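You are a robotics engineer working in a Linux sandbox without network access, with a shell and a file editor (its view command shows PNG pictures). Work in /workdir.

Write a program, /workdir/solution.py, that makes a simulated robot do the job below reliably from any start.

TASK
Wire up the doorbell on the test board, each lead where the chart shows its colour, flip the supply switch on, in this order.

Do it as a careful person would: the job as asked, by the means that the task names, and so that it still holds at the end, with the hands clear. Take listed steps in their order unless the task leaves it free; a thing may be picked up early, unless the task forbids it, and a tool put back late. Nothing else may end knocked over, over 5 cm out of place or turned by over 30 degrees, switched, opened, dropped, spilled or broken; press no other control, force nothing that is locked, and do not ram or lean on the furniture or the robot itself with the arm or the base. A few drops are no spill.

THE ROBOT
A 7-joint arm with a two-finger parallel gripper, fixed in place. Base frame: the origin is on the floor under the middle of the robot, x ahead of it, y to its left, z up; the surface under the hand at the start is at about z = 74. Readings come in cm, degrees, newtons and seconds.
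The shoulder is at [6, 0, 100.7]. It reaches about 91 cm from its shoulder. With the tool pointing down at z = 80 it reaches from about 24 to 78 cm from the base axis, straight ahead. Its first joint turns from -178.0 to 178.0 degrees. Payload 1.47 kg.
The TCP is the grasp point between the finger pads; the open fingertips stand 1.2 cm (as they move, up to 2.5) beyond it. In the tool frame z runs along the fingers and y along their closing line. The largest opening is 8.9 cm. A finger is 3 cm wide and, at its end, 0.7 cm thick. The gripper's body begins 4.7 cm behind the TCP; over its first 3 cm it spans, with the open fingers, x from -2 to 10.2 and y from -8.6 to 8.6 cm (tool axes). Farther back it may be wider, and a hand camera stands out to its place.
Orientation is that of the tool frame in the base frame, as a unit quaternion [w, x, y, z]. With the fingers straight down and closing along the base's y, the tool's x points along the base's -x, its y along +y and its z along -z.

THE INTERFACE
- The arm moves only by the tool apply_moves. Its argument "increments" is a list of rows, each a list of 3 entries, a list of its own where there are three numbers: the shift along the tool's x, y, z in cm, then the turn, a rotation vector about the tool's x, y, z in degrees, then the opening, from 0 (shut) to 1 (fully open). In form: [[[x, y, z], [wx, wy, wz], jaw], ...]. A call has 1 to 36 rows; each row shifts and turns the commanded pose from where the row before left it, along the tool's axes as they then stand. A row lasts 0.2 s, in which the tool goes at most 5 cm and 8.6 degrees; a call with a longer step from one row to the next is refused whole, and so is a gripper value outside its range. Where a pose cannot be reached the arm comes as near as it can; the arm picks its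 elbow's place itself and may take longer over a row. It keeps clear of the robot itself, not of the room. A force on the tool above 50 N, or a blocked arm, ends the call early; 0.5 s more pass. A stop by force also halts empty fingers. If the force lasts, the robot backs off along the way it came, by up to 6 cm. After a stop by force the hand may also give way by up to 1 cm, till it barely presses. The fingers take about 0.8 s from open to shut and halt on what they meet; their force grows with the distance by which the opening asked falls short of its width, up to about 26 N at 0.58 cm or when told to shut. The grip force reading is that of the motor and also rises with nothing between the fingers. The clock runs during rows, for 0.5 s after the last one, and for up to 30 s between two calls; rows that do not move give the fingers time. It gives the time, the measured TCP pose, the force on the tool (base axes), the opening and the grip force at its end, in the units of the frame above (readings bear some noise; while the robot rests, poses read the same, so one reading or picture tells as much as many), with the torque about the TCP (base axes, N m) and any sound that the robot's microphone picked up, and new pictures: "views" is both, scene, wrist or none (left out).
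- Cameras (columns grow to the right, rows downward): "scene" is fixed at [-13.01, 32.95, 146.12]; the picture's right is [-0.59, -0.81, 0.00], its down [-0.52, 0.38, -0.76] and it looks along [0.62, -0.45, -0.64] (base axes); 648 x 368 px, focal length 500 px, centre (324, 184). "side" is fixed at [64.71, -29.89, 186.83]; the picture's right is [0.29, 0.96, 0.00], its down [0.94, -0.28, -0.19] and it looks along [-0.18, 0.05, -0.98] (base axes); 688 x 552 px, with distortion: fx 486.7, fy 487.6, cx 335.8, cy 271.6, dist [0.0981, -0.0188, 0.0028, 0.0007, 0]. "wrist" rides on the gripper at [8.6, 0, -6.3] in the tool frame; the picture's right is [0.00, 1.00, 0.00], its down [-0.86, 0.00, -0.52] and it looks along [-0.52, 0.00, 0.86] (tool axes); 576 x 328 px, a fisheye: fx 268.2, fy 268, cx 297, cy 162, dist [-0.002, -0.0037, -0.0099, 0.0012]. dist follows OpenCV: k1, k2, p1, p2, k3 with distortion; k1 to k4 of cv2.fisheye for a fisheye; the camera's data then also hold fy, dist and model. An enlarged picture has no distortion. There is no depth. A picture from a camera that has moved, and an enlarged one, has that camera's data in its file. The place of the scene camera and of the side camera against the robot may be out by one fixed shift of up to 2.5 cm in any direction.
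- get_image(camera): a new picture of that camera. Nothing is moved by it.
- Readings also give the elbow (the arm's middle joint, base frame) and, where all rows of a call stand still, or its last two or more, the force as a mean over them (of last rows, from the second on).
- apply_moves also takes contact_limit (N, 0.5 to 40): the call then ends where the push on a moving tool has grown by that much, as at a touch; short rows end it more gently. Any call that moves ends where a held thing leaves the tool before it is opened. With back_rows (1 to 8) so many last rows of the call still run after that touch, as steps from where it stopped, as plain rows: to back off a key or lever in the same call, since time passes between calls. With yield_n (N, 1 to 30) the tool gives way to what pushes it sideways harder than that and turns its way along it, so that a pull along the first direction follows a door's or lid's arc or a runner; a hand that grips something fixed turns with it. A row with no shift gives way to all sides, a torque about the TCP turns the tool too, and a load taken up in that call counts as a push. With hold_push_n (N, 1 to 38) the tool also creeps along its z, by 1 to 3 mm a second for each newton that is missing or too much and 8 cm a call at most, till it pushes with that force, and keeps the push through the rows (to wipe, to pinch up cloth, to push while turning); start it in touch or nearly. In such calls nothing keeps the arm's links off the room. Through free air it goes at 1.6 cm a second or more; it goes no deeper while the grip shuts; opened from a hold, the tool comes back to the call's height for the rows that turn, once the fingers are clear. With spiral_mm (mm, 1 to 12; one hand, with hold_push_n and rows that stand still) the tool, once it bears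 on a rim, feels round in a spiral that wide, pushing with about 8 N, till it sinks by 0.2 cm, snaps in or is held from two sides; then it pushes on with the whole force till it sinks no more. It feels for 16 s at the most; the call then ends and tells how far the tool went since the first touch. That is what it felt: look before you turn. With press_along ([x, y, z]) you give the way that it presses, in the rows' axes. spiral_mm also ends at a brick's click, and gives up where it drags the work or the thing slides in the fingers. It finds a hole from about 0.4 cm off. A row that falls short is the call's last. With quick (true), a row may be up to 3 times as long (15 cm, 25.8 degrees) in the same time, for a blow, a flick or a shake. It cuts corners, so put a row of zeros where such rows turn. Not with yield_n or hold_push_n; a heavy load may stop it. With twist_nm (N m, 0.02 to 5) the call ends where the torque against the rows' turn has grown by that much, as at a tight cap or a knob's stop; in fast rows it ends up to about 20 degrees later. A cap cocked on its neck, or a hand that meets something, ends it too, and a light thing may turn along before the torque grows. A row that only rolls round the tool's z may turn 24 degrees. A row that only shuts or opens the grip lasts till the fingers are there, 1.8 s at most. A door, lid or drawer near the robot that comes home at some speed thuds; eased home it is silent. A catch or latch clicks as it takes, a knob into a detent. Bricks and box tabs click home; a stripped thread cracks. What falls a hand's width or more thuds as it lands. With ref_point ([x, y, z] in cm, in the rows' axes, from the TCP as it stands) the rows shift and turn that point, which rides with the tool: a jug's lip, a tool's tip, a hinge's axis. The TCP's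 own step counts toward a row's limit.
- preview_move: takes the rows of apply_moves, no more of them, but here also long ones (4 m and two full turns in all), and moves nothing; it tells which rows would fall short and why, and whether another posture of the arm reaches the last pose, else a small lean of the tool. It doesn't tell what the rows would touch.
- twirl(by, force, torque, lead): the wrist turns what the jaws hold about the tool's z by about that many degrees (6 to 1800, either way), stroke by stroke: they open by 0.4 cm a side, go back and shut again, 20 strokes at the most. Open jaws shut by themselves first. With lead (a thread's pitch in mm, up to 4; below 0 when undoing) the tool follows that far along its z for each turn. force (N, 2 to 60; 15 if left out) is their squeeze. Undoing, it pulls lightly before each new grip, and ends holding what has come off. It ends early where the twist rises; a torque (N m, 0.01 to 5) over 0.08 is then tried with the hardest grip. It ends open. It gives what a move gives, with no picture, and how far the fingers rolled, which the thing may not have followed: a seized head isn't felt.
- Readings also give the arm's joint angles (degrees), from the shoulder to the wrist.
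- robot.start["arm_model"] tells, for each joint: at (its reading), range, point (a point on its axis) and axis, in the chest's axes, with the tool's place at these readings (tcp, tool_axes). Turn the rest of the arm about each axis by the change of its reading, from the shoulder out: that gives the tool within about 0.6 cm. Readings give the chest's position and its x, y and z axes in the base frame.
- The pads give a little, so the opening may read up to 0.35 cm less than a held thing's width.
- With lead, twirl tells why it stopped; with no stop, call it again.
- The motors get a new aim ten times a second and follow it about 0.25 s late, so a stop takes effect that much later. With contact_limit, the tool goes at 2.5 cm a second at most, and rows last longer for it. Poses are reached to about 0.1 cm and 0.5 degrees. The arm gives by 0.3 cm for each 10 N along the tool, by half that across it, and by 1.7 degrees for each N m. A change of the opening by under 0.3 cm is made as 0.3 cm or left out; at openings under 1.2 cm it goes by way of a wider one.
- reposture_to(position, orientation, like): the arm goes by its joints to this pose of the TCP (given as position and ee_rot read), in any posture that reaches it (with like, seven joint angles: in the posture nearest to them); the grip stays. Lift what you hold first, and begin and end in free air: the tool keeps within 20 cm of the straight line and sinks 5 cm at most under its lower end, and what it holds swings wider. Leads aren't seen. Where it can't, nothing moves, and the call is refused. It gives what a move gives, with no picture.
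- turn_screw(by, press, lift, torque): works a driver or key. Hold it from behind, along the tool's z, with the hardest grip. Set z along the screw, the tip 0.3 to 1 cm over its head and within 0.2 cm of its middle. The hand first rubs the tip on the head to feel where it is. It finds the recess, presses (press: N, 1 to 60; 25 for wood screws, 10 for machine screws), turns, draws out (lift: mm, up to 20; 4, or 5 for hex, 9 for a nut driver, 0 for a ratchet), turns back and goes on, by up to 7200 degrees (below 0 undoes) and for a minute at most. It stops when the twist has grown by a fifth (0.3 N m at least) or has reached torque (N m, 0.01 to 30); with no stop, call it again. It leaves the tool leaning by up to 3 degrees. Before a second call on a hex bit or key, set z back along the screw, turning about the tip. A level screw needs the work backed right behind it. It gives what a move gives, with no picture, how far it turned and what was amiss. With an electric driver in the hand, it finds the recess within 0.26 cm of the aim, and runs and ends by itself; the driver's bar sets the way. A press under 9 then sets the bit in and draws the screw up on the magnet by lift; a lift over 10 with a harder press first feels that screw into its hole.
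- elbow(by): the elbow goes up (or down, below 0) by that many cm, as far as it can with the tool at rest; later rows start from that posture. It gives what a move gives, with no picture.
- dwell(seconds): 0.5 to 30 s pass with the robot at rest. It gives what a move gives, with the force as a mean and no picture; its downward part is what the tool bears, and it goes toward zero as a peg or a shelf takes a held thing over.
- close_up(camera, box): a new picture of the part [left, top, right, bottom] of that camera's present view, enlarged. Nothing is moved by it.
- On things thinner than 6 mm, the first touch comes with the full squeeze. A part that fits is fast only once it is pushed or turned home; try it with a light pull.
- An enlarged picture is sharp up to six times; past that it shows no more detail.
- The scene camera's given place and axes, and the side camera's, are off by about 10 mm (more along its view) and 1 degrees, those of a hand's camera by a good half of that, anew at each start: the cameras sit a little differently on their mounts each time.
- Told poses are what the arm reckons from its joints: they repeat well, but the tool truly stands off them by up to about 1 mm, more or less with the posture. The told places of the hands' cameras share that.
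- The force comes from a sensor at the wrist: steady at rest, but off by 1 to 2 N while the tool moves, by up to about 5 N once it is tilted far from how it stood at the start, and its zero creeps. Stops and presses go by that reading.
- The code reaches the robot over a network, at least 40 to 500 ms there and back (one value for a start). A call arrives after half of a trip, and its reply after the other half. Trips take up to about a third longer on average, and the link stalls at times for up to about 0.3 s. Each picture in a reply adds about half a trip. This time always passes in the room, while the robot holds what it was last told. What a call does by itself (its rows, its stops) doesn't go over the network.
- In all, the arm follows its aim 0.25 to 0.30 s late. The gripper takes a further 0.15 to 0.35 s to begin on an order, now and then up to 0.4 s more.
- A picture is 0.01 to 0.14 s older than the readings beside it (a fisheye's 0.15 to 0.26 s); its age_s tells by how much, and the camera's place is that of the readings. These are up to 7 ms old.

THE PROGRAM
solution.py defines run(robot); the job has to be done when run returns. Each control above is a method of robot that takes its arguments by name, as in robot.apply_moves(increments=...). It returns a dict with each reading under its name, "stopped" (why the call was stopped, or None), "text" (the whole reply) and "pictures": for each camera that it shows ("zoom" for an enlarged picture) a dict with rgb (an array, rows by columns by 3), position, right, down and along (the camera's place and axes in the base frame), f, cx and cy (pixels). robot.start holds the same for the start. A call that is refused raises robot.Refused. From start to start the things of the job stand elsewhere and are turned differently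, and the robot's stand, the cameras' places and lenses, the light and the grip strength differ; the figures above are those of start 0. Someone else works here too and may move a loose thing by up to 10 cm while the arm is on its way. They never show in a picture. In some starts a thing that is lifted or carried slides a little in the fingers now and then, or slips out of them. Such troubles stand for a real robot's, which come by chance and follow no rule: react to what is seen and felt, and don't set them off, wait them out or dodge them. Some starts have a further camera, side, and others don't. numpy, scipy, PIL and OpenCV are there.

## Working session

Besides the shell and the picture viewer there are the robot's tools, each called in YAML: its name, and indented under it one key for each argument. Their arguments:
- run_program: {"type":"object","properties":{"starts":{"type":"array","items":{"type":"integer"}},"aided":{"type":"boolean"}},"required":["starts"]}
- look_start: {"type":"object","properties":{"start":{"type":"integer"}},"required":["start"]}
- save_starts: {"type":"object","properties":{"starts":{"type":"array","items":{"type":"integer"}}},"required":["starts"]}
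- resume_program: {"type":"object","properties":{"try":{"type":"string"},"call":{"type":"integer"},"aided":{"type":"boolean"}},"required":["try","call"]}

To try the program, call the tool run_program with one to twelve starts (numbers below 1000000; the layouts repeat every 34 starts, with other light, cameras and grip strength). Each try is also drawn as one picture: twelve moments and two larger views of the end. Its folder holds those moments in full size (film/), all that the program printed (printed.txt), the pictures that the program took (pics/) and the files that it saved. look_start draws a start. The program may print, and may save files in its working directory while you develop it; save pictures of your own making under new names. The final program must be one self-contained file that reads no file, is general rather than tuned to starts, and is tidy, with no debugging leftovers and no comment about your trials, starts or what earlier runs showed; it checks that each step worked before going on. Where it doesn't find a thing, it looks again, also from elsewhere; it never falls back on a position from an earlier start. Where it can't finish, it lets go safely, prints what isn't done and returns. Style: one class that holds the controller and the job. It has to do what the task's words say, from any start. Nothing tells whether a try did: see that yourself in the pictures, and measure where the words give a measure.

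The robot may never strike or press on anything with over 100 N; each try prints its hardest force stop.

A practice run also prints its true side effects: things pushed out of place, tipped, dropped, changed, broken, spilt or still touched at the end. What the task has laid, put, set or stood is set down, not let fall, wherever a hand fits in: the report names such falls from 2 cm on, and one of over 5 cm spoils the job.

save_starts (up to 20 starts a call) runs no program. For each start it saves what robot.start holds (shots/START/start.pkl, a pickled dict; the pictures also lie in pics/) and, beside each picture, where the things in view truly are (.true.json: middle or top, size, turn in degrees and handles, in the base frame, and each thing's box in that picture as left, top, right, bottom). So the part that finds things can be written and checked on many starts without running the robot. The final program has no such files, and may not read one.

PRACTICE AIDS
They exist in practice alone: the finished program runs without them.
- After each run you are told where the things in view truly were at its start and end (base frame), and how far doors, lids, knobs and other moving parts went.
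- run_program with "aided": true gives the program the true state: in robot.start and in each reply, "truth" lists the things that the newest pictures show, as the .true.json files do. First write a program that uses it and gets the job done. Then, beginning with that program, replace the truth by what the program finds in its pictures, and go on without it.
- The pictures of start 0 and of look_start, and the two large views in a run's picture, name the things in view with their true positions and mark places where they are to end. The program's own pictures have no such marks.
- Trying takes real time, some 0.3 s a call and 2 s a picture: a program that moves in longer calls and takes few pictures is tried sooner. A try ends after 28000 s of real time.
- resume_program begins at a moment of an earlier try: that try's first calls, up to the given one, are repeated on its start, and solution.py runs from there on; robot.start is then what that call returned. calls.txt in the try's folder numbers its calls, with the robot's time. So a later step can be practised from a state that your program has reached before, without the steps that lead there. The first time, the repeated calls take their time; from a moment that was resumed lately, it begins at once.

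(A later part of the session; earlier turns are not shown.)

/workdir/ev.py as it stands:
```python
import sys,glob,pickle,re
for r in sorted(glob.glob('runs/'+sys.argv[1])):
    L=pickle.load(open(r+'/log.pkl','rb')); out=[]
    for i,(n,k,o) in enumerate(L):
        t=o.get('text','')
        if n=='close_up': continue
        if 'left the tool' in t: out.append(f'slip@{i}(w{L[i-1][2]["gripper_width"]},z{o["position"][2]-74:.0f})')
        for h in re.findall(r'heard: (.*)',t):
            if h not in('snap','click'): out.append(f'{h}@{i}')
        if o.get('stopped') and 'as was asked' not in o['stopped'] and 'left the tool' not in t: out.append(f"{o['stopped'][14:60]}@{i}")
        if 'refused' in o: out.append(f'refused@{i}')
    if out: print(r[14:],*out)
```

run_program:
  starts: [35,36,38,40,42,47,48,49,50,52,53,54]

```text
start 35: the program ran to its end; ended at 1337 s after 673 calls; force stops 0; side effects: none; picture: runs/015_start35/film.png
truly, at the start (base frame, cm): patch lead middle [45.2, 32.6, 74.3]; banana plug middle [58.0, 37.4, 74.6], turned -83.0 degrees; banana plug middle [58.7, 31.2, 74.6], turned -83.0 degrees; patch lead middle [35.6, 21.9, 74.3]; banana plug middle [49.1, 23.0, 74.6], turned -99.0 degrees; banana plug middle [48.2, 16.9, 74.6], turned -99.0 degrees; patch lead middle [47.6, -43.8, 74.5]; banana plug middle [59.2, -37.0, 74.6], turned -76.0 degrees; banana plug middle [61.3, -42.8, 74.6], turned -71.0 degrees; patch lead middle [45.3, -46.6, 74.3]; banana plug middle [58.5, -50.7, 74.7], turned -123.0 degrees; banana plug middle [54.7, -56.0, 74.6], turned -114.0 degrees; supply switch middle [51.7, -4.3, 84.0], turned to -26.0 degrees (shut -26.0, open 26.0)
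truly, at the end (base frame, cm): patch lead middle [33.5, 1.3, 76.3]; banana plug middle [46.3, 3.7, 79.0], turned -90.0 degrees; banana plug middle [46.3, -2.9, 79.0], turned -90.0 degrees; patch lead middle [37.0, -6.4, 76.5]; banana plug middle [46.2, -14.3, 79.0], turned -90.0 degrees; banana plug middle [46.3, 8.5, 79.0], turned -90.0 degrees; patch lead middle [36.9, -16.8, 76.6]; banana plug middle [46.3, -25.7, 79.0], turned -90.0 degrees; banana plug middle [46.3, -7.7, 79.0], turned -90.0 degrees; patch lead middle [38.7, -22.4, 75.9]; banana plug middle [46.3, -30.5, 79.0], turned -90.0 degrees; banana plug middle [46.3, -19.1, 79.0], turned -90.0 degrees; supply switch middle [51.7, -6.3, 84.0], turned to 25.9 degrees (shut -26.0, open 26.0); wiring chart middle [73.5, -9.6, 87.3], turned -82.0 degrees
truly, parts that move: supply switch turns from -26 (shut) to 26 (open) degrees: -26 at the start, -26 to 25.9 on the way, 25.9 at the end
The doorbell is wired as charted and the supply is on.
bluP bluP blaP blaP (feel_in@232) redP redH10 yelP redH15 yelP (take@392) redH6! redH8 redH5 redH5 redH5 redH4 (take@485) redP! redH5 redH5 redH5 (take@548) redP! redH5 redH5 (carry@600) redP! redP (0.10,0.04) (-0.02,0.04) (0.10,0.04) (-0.04,-0.04) | real 994

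start 36: the program ran to its end; ended at 832 s after 434 calls; force stops 0; side effects: none; picture: runs/015_start36/film.png
truly, at the start (base frame, cm): patch lead middle [48.3, 41.6, 74.3]; banana plug middle [61.6, 44.4, 74.6], turned -91.0 degrees; banana plug middle [61.5, 38.2, 74.6], turned -91.0 degrees; patch lead middle [58.4, 33.9, 74.3]; banana plug middle [72.3, 32.9, 74.6], turned -117.0 degrees; banana plug middle [69.5, 27.4, 74.6], turned -117.0 degrees; patch lead middle [64.5, -36.7, 74.4]; banana plug middle [75.2, -29.5, 74.6], turned -75.0 degrees; banana plug middle [78.6, -34.9, 74.6], turned -70.0 degrees; patch lead middle [56.9, -37.8, 74.3]; banana plug middle [70.2, -40.7, 74.7], turned -114.0 degrees; banana plug middle [67.5, -46.3, 74.6], turned -115.0 degrees; supply switch middle [61.8, 5.7, 84.0], turned to -26.0 degrees (shut -26.0, open 26.0)
truly, at the end (base frame, cm): patch lead middle [43.4, 10.3, 76.3]; banana plug middle [56.3, 13.7, 79.0], turned -90.0 degrees; banana plug middle [56.3, 7.1, 79.0], turned -90.0 degrees; patch lead middle [47.1, 7.5, 76.5]; banana plug middle [56.3, -4.3, 79.0], turned -90.0 degrees; banana plug middle [56.3, 18.5, 79.0], turned -90.0 degrees; patch lead middle [45.9, -7.0, 76.4]; banana plug middle [56.3, -15.7, 79.0], turned -90.0 degrees; banana plug middle [56.3, 2.3, 79.0], turned -90.0 degrees; patch lead middle [45.5, -10.2, 76.5]; banana plug middle [56.3, -9.1, 79.0], turned -90.0 degrees; banana plug middle [56.3, -20.5, 79.0], turned -90.0 degrees; supply switch middle [61.8, 3.7, 84.0], turned to 25.9 degrees (shut -26.0, open 26.0)
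truly, parts that move: supply switch turns from -26 (shut) to 26 (open) degrees: -26 at the start, -26 to 25.9 on the way, 25.9 at the end
The doorbell is wired as charted and the supply is on.
bluP bluP blaP blaP redH0 redP redH0 redP yelP yelP (0.02,-0.04) (-0.06,0.00) (-0.08,-0.08) (-0.10,-0.10) | real 638

start 38: the program ran to its end; ended at 887 s after 432 calls; force stops 0; side effects: none; picture: runs/015_start38/film.png
truly, at the start (base frame, cm): patch lead middle [55.2, 48.6, 74.3]; banana plug middle [67.6, 43.1, 74.6], turned -127.0 degrees; banana plug middle [63.9, 38.1, 74.6], turned -127.0 degrees; patch lead middle [50.0, 31.3, 74.3]; banana plug middle [63.5, 31.5, 74.6], turned -102.0 degrees; banana plug middle [62.2, 25.5, 74.6], turned -102.0 degrees; patch lead middle [61.1, -29.0, 74.8]; banana plug middle [74.4, -29.2, 74.6], turned -105.0 degrees; banana plug middle [72.8, -35.2, 74.6], turned -105.0 degrees; patch lead middle [39.9, -41.1, 74.3]; banana plug middle [50.8, -33.1, 74.6], turned -67.0 degrees; banana plug middle [53.2, -38.8, 74.6], turned -67.0 degrees; supply switch middle [56.8, 5.7, 84.0], turned to -26.0 degrees (shut -26.0, open 26.0)
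truly, at the end (base frame, cm): patch lead middle [38.4, 10.5, 76.3]; banana plug middle [51.3, 13.7, 79.0], turned -90.0 degrees; banana plug middle [51.3, 7.1, 79.0], turned -90.0 degrees; patch lead middle [41.8, 7.0, 76.7]; banana plug middle [51.3, -4.3, 79.0], turned -90.0 degrees; banana plug middle [51.3, 18.5, 79.0], turned -90.0 degrees; patch lead middle [39.9, -9.0, 76.7]; banana plug middle [51.3, -15.7, 79.0], turned 90.0 degrees; banana plug middle [51.3, 2.3, 79.0], turned -90.0 degrees; patch lead middle [39.0, -13.8, 76.3]; banana plug middle [51.3, -9.1, 79.0], turned -90.0 degrees; banana plug middle [51.3, -20.5, 79.0], turned -90.0 degrees; supply switch middle [56.8, 3.7, 84.0], turned to 25.9 degrees (shut -26.0, open 26.0)
truly, parts that move: supply switch turns from -26 (shut) to 26 (open) degrees: -26 at the start, -26 to 25.9 on the way, 25.9 at the end
The doorbell is wired as charted and the supply is on.
yelP yelP redH0 redP (take@170) redP! (take@176) redP! redP bluP bluP blaP blaP (-0.06,-0.10) (-0.08,-0.02) (-0.02,0.00) (0.02,0.02) | real 645

start 40: the program ran to its end; ended at 811 s after 436 calls; force stops 0; side effects: none; picture: runs/015_start40/film.png
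truly, at the start (base frame, cm): patch lead middle [59.1, 36.3, 74.3]; banana plug middle [72.3, 39.1, 74.6], turned -91.0 degrees; banana plug middle [72.2, 32.9, 74.6], turned -91.0 degrees; patch lead middle [60.2, 25.8, 74.8]; banana plug middle [72.7, 29.4, 74.6], turned -82.0 degrees; banana plug middle [73.6, 23.3, 74.6], turned -82.0 degrees; patch lead middle [39.9, -39.5, 74.3]; banana plug middle [50.6, -31.1, 74.6], turned -65.0 degrees; banana plug middle [53.2, -36.7, 74.6], turned -65.0 degrees; patch lead middle [53.3, -45.5, 74.3]; banana plug middle [66.8, -43.5, 74.6], turned -95.0 degrees; banana plug middle [66.2, -49.6, 74.6], turned -95.0 degrees; supply switch middle [56.8, 5.7, 84.0], turned to -26.0 degrees (shut -26.0, open 26.0)
truly, at the end (base frame, cm): patch lead middle [38.4, 10.8, 76.4]; banana plug middle [51.3, 13.7, 79.0], turned -90.0 degrees; banana plug middle [51.3, 7.1, 79.0], turned -90.0 degrees; patch lead middle [42.1, 6.7, 77.0]; banana plug middle [51.3, -4.3, 79.0], turned -90.0 degrees; banana plug middle [51.3, 18.5, 79.0], turned -90.0 degrees; patch lead middle [39.0, -6.8, 76.3]; banana plug middle [51.3, 2.3, 79.0], turned -90.0 degrees; banana plug middle [51.3, -15.7, 79.0], turned -90.0 degrees; patch lead middle [38.6, -15.0, 76.4]; banana plug middle [51.3, -9.1, 79.0], turned -90.0 degrees; banana plug middle [51.3, -20.5, 79.0], turned -90.0 degrees; supply switch middle [56.8, 3.7, 84.0], turned to 25.9 degrees (shut -26.0, open 26.0)
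truly, parts that move: supply switch turns from -26 (shut) to 26 (open) degrees: -26 at the start, -26 to 25.9 on the way, 25.9 at the end
The doorbell is wired as charted and the supply is on.
redP redP yelH0 yelP yelP bluP bluP blaH0 (feel_in@353) blaP blaP (-0.02,-0.06) (-0.06,0.00) (0.00,0.00) (0.00,0.00) | real 626

start 42: the program ran to its end; ended at 918 s after 438 calls; force stops 0; side effects: none; picture: runs/015_start42/film.png
truly, at the start (base frame, cm): patch lead middle [56.2, 37.3, 74.3]; banana plug middle [65.3, 47.4, 74.6], turned -55.0 degrees; banana plug middle [68.8, 42.3, 74.6], turned -55.0 degrees; patch lead middle [62.9, 24.4, 74.3]; banana plug middle [72.8, 25.4, 74.6], turned -61.0 degrees; banana plug middle [75.8, 20.0, 74.6], turned -61.0 degrees; patch lead middle [39.8, -27.5, 74.3]; banana plug middle [53.3, -28.3, 74.6], turned -107.0 degrees; banana plug middle [51.5, -34.3, 74.6], turned -107.0 degrees; patch lead middle [38.9, -36.8, 74.3]; banana plug middle [52.3, -39.1, 74.6], turned -113.0 degrees; banana plug middle [49.8, -44.8, 74.6], turned -113.0 degrees; supply switch middle [56.8, 5.7, 84.0], turned to -26.0 degrees (shut -26.0, open 26.0)
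truly, at the end (base frame, cm): patch lead middle [38.5, 10.6, 76.3]; banana plug middle [51.3, 13.7, 79.0], turned -90.0 degrees; banana plug middle [51.3, 7.1, 79.0], turned -90.0 degrees; patch lead middle [40.6, 9.1, 76.5]; banana plug middle [51.3, 18.5, 79.0], turned -90.0 degrees; banana plug middle [51.3, -4.3, 79.0], turned -90.0 degrees; patch lead middle [40.7, -6.5, 76.7]; banana plug middle [51.3, -15.7, 79.0], turned -90.0 degrees; banana plug middle [51.3, 2.3, 79.0], turned -90.0 degrees; patch lead middle [38.6, -14.7, 76.4]; banana plug middle [51.3, -9.1, 79.0], turned -90.0 degrees; banana plug middle [51.3, -20.5, 79.0], turned -90.0 degrees; supply switch middle [56.8, 3.7, 84.0], turned to 25.9 degrees (shut -26.0, open 26.0)
truly, parts that move: supply switch turns from -26 (shut) to 26 (open) degrees: -26 at the start, -26 to 25.9 on the way, 25.9 at the end
The doorbell is wired as charted and the supply is on.
bluH0 bluP bluP blaH0 blaP blaP redP redP yelP yelP (-0.02,-0.06) (-0.04,0.02) (0.00,0.02) (-0.02,-0.02) | real 616

start 47: the program ran to its end; ended at 786 s after 420 calls; force stops 0; side effects: none; picture: runs/015_start47/film.png
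truly, at the start (base frame, cm): patch lead middle [50.0, 51.4, 74.3]; banana plug middle [63.5, 52.9, 74.6], turned -97.0 degrees; banana plug middle [62.7, 46.7, 74.6], turned -97.0 degrees; patch lead middle [52.6, 40.9, 74.3]; banana plug middle [65.8, 38.1, 74.6], turned -115.0 degrees; banana plug middle [63.2, 32.5, 74.6], turned -115.0 degrees; patch lead middle [58.3, -33.6, 74.3]; banana plug middle [69.7, -26.3, 74.6], turned -70.0 degrees; banana plug middle [71.8, -32.1, 74.6], turned -71.0 degrees; patch lead middle [44.0, -45.7, 74.3]; banana plug middle [53.2, -35.7, 74.7], turned -56.0 degrees; banana plug middle [56.7, -40.9, 74.6], turned -56.0 degrees; supply switch middle [56.7, 10.7, 84.0], turned to -26.0 degrees (shut -26.0, open 26.0); wiring chart middle [84.9, 14.7, 87.3], turned -87.0 degrees
truly, at the end (base frame, cm): patch lead middle [38.5, 15.5, 76.3]; banana plug middle [51.3, 18.7, 79.0], turned -90.0 degrees; banana plug middle [51.3, 12.1, 79.0], turned -90.0 degrees; patch lead middle [41.7, 12.2, 76.8]; banana plug middle [51.3, 0.7, 79.0], turned -90.0 degrees; banana plug middle [51.3, 23.5, 79.0], turned -90.0 degrees; patch lead middle [41.2, -2.0, 76.6]; banana plug middle [51.3, -10.7, 79.0], turned -90.0 degrees; banana plug middle [51.3, 7.3, 79.0], turned -90.0 degrees; patch lead middle [39.8, -10.3, 76.6]; banana plug middle [51.3, -15.5, 79.0], turned -90.0 degrees; banana plug middle [51.3, -4.1, 79.0], turned -90.0 degrees; supply switch middle [56.7, 8.7, 84.0], turned to 25.9 degrees (shut -26.0, open 26.0)
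truly, parts that move: supply switch turns from -26 (shut) to 26 (open) degrees: -26 at the start, -26 to 25.9 on the way, 25.9 at the end
The doorbell is wired as charted and the supply is on.
bluP bluP blaP blaP redP redP yelP yelH4 yelP (-0.06,-0.12) (-0.12,-0.04) (-0.04,-0.02) (-0.02,-0.02) | real 611

start 48: the program ran to its end; ended at 771 s after 405 calls; force stops 0; side effects: none; picture: runs/015_start48/film.png
truly, at the start (base frame, cm): patch lead middle [41.3, 47.1, 74.3]; banana plug middle [54.8, 48.1, 74.6], turned -99.0 degrees; banana plug middle [53.9, 42.0, 74.6], turned -99.0 degrees; patch lead middle [48.3, 38.3, 74.3]; banana plug middle [62.0, 36.2, 74.6], turned -119.0 degrees; banana plug middle [59.0, 30.8, 74.6], turned -119.0 degrees; patch lead middle [41.4, -28.2, 74.4]; banana plug middle [54.9, -29.8, 74.6], turned -111.0 degrees; banana plug middle [52.7, -35.6, 74.6], turned -109.0 degrees; patch lead middle [50.1, -36.2, 74.3]; banana plug middle [63.5, -37.9, 74.6], turned -111.0 degrees; banana plug middle [61.4, -43.8, 74.6], turned -111.0 degrees; supply switch middle [51.7, 5.7, 84.0], turned to -26.0 degrees (shut -26.0, open 26.0)
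truly, at the end (base frame, cm): patch lead middle [33.4, 10.9, 76.3]; banana plug middle [46.3, 13.7, 79.0], turned -90.0 degrees; banana plug middle [46.3, 7.1, 79.0], turned -90.0 degrees; patch lead middle [36.8, 7.4, 76.6]; banana plug middle [46.3, -4.3, 79.0], turned -90.0 degrees; banana plug middle [46.3, 18.5, 79.0], turned -90.0 degrees; patch lead middle [37.0, -5.9, 77.2]; banana plug middle [46.3, 2.3, 79.0], turned -90.0 degrees; banana plug middle [46.3, -15.7, 79.0], turned -111.0 degrees; patch lead middle [34.2, -13.1, 76.1]; banana plug middle [46.3, -9.1, 79.0], turned -90.0 degrees; banana plug middle [46.3, -20.5, 79.0], turned -90.0 degrees; supply switch middle [51.7, 3.7, 84.0], turned to 25.9 degrees (shut -26.0, open 26.0); wiring chart middle [79.8, -2.9, 87.3], turned -93.0 degrees
truly, parts that move: supply switch turns from -26 (shut) to 26 (open) degrees: -26 at the start, -26 to 25.9 on the way, 25.9 at the end
The doorbell is wired as charted and the supply is on.
bluP bluP blaP blaP yelP yelP redH0 redP redP (0.02,-0.04) (-0.06,-0.02) (-0.02,0.00) (-0.04,-0.06) | real 590

start 49: the program ran to its end; ended at 831 s after 406 calls; force stops 0; side effects: none; picture: runs/015_start49/film.png
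truly, at the start (base frame, cm): patch lead middle [62.7, 44.9, 74.3]; banana plug middle [75.9, 41.4, 74.6], turned -118.0 degrees; banana plug middle [73.0, 35.9, 74.6], turned -118.0 degrees; patch lead middle [40.9, 35.8, 74.3]; banana plug middle [54.3, 37.6, 74.6], turned -95.0 degrees; banana plug middle [53.7, 31.5, 74.6], turned -95.0 degrees; patch lead middle [41.1, -21.1, 74.3]; banana plug middle [54.3, -24.3, 74.6], turned -117.0 degrees; banana plug middle [51.5, -29.8, 74.6], turned -117.0 degrees; patch lead middle [40.9, -40.5, 74.3]; banana plug middle [53.3, -35.0, 74.6], turned -79.0 degrees; banana plug middle [54.4, -41.1, 74.6], turned -79.0 degrees; supply switch middle [56.8, 10.7, 84.0], turned to -26.0 degrees (shut -26.0, open 26.0)
truly, at the end (base frame, cm): patch lead middle [38.4, 15.4, 76.3]; banana plug middle [51.3, 18.7, 79.0], turned -90.0 degrees; banana plug middle [51.3, 12.1, 79.0], turned -90.0 degrees; patch lead middle [41.7, 12.0, 76.9]; banana plug middle [51.3, 0.7, 79.0], turned -90.0 degrees; banana plug middle [51.3, 23.5, 79.0], turned -90.0 degrees; patch lead middle [39.0, -1.7, 76.4]; banana plug middle [51.3, 7.3, 79.0], turned -90.0 degrees; banana plug middle [51.3, -10.7, 79.0], turned -90.0 degrees; patch lead middle [38.5, -9.8, 76.5]; banana plug middle [51.3, -4.1, 79.0], turned -90.0 degrees; banana plug middle [51.3, -15.5, 79.0], turned -90.0 degrees; supply switch middle [56.8, 8.7, 84.0], turned to 25.9 degrees (shut -26.0, open 26.0); wiring chart middle [79.4, -1.0, 87.3], turned -88.0 degrees
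truly, parts that move: supply switch turns from -26 (shut) to 26 (open) degrees: -26 at the start, -26 to 25.9 on the way, 25.9 at the end
The doorbell is wired as charted and the supply is on.
redP redP yelP yelP bluP bluP blaH0 blaP blaP (-0.02,-0.06) (-0.08,0.00) (-0.04,-0.02) (-0.02,0.00) | real 576

start 50: the program ran to its end; ended at 713 s after 395 calls; force stops 0; side effects: none; picture: runs/015_start50/film.png
truly, at the start (base frame, cm): patch lead middle [55.2, 26.2, 74.3]; banana plug middle [67.0, 30.2, 74.6], turned -69.0 degrees; banana plug middle [69.2, 24.4, 74.6], turned -69.0 degrees; patch lead middle [36.3, 21.3, 74.3]; banana plug middle [49.8, 23.0, 74.6], turned -96.0 degrees; banana plug middle [49.1, 16.8, 74.6], turned -96.0 degrees; patch lead middle [57.8, -39.6, 74.3]; banana plug middle [69.3, -32.4, 74.6], turned -71.0 degrees; banana plug middle [71.3, -38.3, 74.6], turned -71.0 degrees; patch lead middle [52.3, -56.0, 74.3]; banana plug middle [61.2, -45.8, 74.6], turned -54.0 degrees; banana plug middle [64.8, -50.9, 74.6], turned -55.0 degrees; supply switch middle [51.7, -4.3, 84.0], turned to -26.0 degrees (shut -26.0, open 26.0)
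truly, at the end (base frame, cm): patch lead middle [34.2, 3.7, 76.3]; banana plug middle [46.3, 3.7, 79.0], turned -90.0 degrees; banana plug middle [46.3, -2.9, 79.0], turned -90.0 degrees; patch lead middle [34.8, -2.2, 77.3]; banana plug middle [46.3, -14.3, 79.0], turned -90.0 degrees; banana plug middle [46.3, 8.5, 79.0], turned 90.0 degrees; patch lead middle [35.7, -16.8, 76.7]; banana plug middle [46.3, -25.7, 79.0], turned -90.0 degrees; banana plug middle [46.3, -7.7, 79.0], turned -90.0 degrees; patch lead middle [33.6, -25.0, 76.3]; banana plug middle [46.3, -19.1, 79.0], turned -90.0 degrees; banana plug middle [46.3, -30.5, 79.0], turned -90.0 degrees; supply switch middle [51.7, -6.3, 84.0], turned to 25.9 degrees (shut -26.0, open 26.0); wiring chart middle [80.3, -4.4, 87.3], turned -103.0 degrees
truly, parts that move: supply switch turns from -26 (shut) to 26 (open) degrees: -26 at the start, -26 to 25.9 on the way, 25.9 at the end
The doorbell is wired as charted and the supply is on.
blaP blaP bluP bluP redP redP yelP yelP (-0.02,-0.06) (-0.06,0.00) (0.00,0.02) (0.00,0.00) | real 566

start 52: the program ran to its end; ended at 916 s after 453 calls; force stops 0; side effects: none; picture: runs/015_start52/film.png
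truly, at the start (base frame, cm): patch lead middle [50.0, 40.4, 74.3]; banana plug middle [63.0, 43.9, 74.6], turned -88.0 degrees; banana plug middle [63.3, 37.7, 74.6], turned -88.0 degrees; patch lead middle [60.2, 31.0, 74.3]; banana plug middle [73.8, 31.2, 74.6], turned -103.0 degrees; banana plug middle [72.4, 25.1, 74.6], turned -103.0 degrees; patch lead middle [60.6, -41.9, 74.4]; banana plug middle [71.4, -35.4, 74.6], turned -80.0 degrees; banana plug middle [75.1, -41.1, 74.6], turned -76.0 degrees; patch lead middle [55.5, -44.4, 74.3]; banana plug middle [68.9, -45.7, 74.7], turned -107.0 degrees; banana plug middle [66.9, -51.6, 74.6], turned -109.0 degrees; supply switch middle [66.8, 0.7, 84.0], turned to -26.0 degrees (shut -26.0, open 26.0)
truly, at the end (base frame, cm): patch lead middle [48.4, 5.3, 76.4]; banana plug middle [61.3, 8.7, 79.0], turned -90.0 degrees; banana plug middle [61.3, 2.1, 79.0], turned -90.0 degrees; patch lead middle [51.9, 2.2, 76.5]; banana plug middle [61.3, -9.3, 79.0], turned -90.0 degrees; banana plug middle [61.3, 13.5, 79.0], turned -90.0 degrees; patch lead middle [50.8, -11.8, 76.4]; banana plug middle [61.3, -20.7, 79.0], turned -90.0 degrees; banana plug middle [61.3, -2.7, 79.0], turned -90.0 degrees; patch lead middle [50.5, -15.3, 76.5]; banana plug middle [61.3, -14.1, 79.0], turned -90.0 degrees; banana plug middle [61.3, -25.5, 79.0], turned -90.0 degrees; supply switch middle [66.8, -1.3, 84.0], turned to 25.9 degrees (shut -26.0, open 26.0)
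truly, parts that move: supply switch turns from -26 (shut) to 26 (open) degrees: -26 at the start, -26 to 25.9 on the way, 25.9 at the end
The doorbell is wired as charted and the supply is on.
bluP bluH0 bluP blaP blaP redH0 redP redH0 redP yelP yelP (0.02,-0.02) (-0.06,0.00) (-0.02,0.00) (0.02,0.02) | real 649

start 53: the program ran to its end; ended at 983 s after 456 calls; force stops 0; side effects: none; picture: runs/015_start53/film.png
truly, at the start (base frame, cm): patch lead middle [44.9, 42.0, 74.3]; banana plug middle [57.6, 47.0, 74.6], turned -82.0 degrees; banana plug middle [58.3, 40.8, 74.7], turned -81.0 degrees; patch lead middle [59.0, 40.4, 74.3]; banana plug middle [72.4, 41.9, 74.6], turned -96.0 degrees; banana plug middle [71.7, 35.7, 74.6], turned -96.0 degrees; patch lead middle [58.0, -28.4, 74.3]; banana plug middle [70.3, -22.7, 74.6], turned -78.0 degrees; banana plug middle [71.6, -28.8, 74.6], turned -78.0 degrees; patch lead middle [43.9, -34.1, 74.3]; banana plug middle [57.6, -33.5, 74.7], turned -100.0 degrees; banana plug middle [56.2, -39.6, 74.6], turned -101.0 degrees; supply switch middle [61.7, 10.7, 84.0], turned to -26.0 degrees (shut -26.0, open 26.0)
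truly, at the end (base frame, cm): patch lead middle [43.7, 13.5, 76.3]; banana plug middle [56.3, 18.7, 79.0], turned -90.0 degrees; banana plug middle [56.3, 12.1, 79.0], turned -90.0 degrees; patch lead middle [45.3, 13.1, 77.4]; banana plug middle [56.3, 0.7, 79.0], turned -90.0 degrees; banana plug middle [56.3, 23.5, 79.0], turned -90.0 degrees; patch lead middle [45.0, -2.1, 77.5]; banana plug middle [56.3, -10.7, 79.0], turned -90.0 degrees; banana plug middle [56.3, 7.3, 79.0], turned -90.0 degrees; patch lead middle [44.1, -8.0, 77.6]; banana plug middle [56.3, -15.5, 79.0], turned 128.0 degrees; banana plug middle [56.3, -4.1, 79.0], turned -90.0 degrees; supply switch middle [61.7, 8.7, 84.0], turned to 25.9 degrees (shut -26.0, open 26.0)
truly, parts that move: supply switch turns from -26 (shut) to 26 (open) degrees: -26 at the start, -26 to 25.9 on the way, 25.9 at the end
The doorbell is wired as charted and the supply is on.
blaP blaH7 blaP bluH0 bluP bluP yelP yelH4 yelP (feel_in@360) redP redP (-0.04,-0.08) (-0.08,-0.04) (-0.02,-0.02) (-0.04,-0.04) | real 677

start 54: the program ran to its end; ended at 1100 s after 526 calls; force stops 0; side effects: none; picture: runs/015_start54/film.png
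truly, at the start (base frame, cm): patch lead middle [63.9, 37.3, 74.5]; banana plug middle [72.7, 47.1, 74.6], turned -57.0 degrees; banana plug middle [76.8, 42.5, 74.6], turned -58.0 degrees; patch lead middle [64.9, 33.6, 74.3]; banana plug middle [78.3, 36.1, 74.6], turned -91.0 degrees; banana plug middle [77.9, 30.4, 74.6], turned -88.0 degrees; patch lead middle [53.3, -27.9, 74.3]; banana plug middle [66.0, -23.1, 74.6], turned -83.0 degrees; banana plug middle [66.8, -29.3, 74.6], turned -83.0 degrees; patch lead middle [62.7, -35.1, 74.3]; banana plug middle [76.6, -36.9, 74.6], turned -126.0 degrees; banana plug middle [72.9, -41.9, 74.6], turned -126.0 degrees; supply switch middle [61.8, 10.7, 84.0], turned to -26.0 degrees (shut -26.0, open 26.0)
truly, at the end (base frame, cm): patch lead middle [43.4, 14.9, 76.4]; banana plug middle [56.3, 18.7, 79.0], turned -90.0 degrees; banana plug middle [56.3, 12.1, 79.0], turned -90.0 degrees; patch lead middle [44.7, 12.3, 76.3]; banana plug middle [56.3, 23.5, 79.0], turned -90.0 degrees; banana plug middle [56.3, 0.7, 79.0], turned -90.0 degrees; patch lead middle [46.0, -1.4, 76.4]; banana plug middle [56.3, -10.7, 79.0], turned -90.0 degrees; banana plug middle [56.3, 7.3, 79.0], turned -90.0 degrees; patch lead middle [44.3, -7.8, 76.6]; banana plug middle [56.3, -15.5, 79.0], turned 90.0 degrees; banana plug middle [56.3, -4.1, 79.0], turned -90.0 degrees; supply switch middle [61.8, 8.7, 84.0], turned to 25.9 degrees (shut -26.0, open 26.0)
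truly, parts that move: supply switch turns from -26 (shut) to 26 (open) degrees: -26 at the start, -26 to 25.9 on the way, 25.9 at the end
The doorbell is wired as charted and the supply is on.
bluH0 bluP bluH15 bluH5 bluH5 bluP (take@184) blaH0! blaH17 blaP blaP redP redP yelH0 yelP yelP (-0.04,-0.10) (-0.10,-0.02) (0.00,0.04) (0.00,0.02) | real 755
```

```bash
cd /workdir && ls && ls src && wc -l src/* && python3 ev.py '015*' | head -80
```

```text
base.py
build.py
cal0.py
cal1.py
cal2.py
col.py
collect.py
crop.py
dat.py
debug.py
e1.py
e2.py
ed.py
ends.py
ev.py
hand.py
ins.py
ins2.py
job.py
kin.py
lc.py
lf.py
lp.py
lv.py
m.py
mkres.py
mont.py
pics
proxy.py
runs
second.py
shots
solution.py
src
src_v1
src_v2
st.py
start0
sv.py
t_board.py
t_chart0.py
t_det.py
t_leads.py
t_map0.py
t_pin.py
t_plan.py
t_s2.py
t_sock.py
tr.sh
truth.py
v
00_head.py
10_motion.py
20_see.py
30_leads.py
40_plan.py
50_do.py
  148 src/00_head.py
  185 src/10_motion.py
  232 src/20_see.py
  121 src/30_leads.py
  169 src/40_plan.py
  378 src/50_do.py
 1233 total
```

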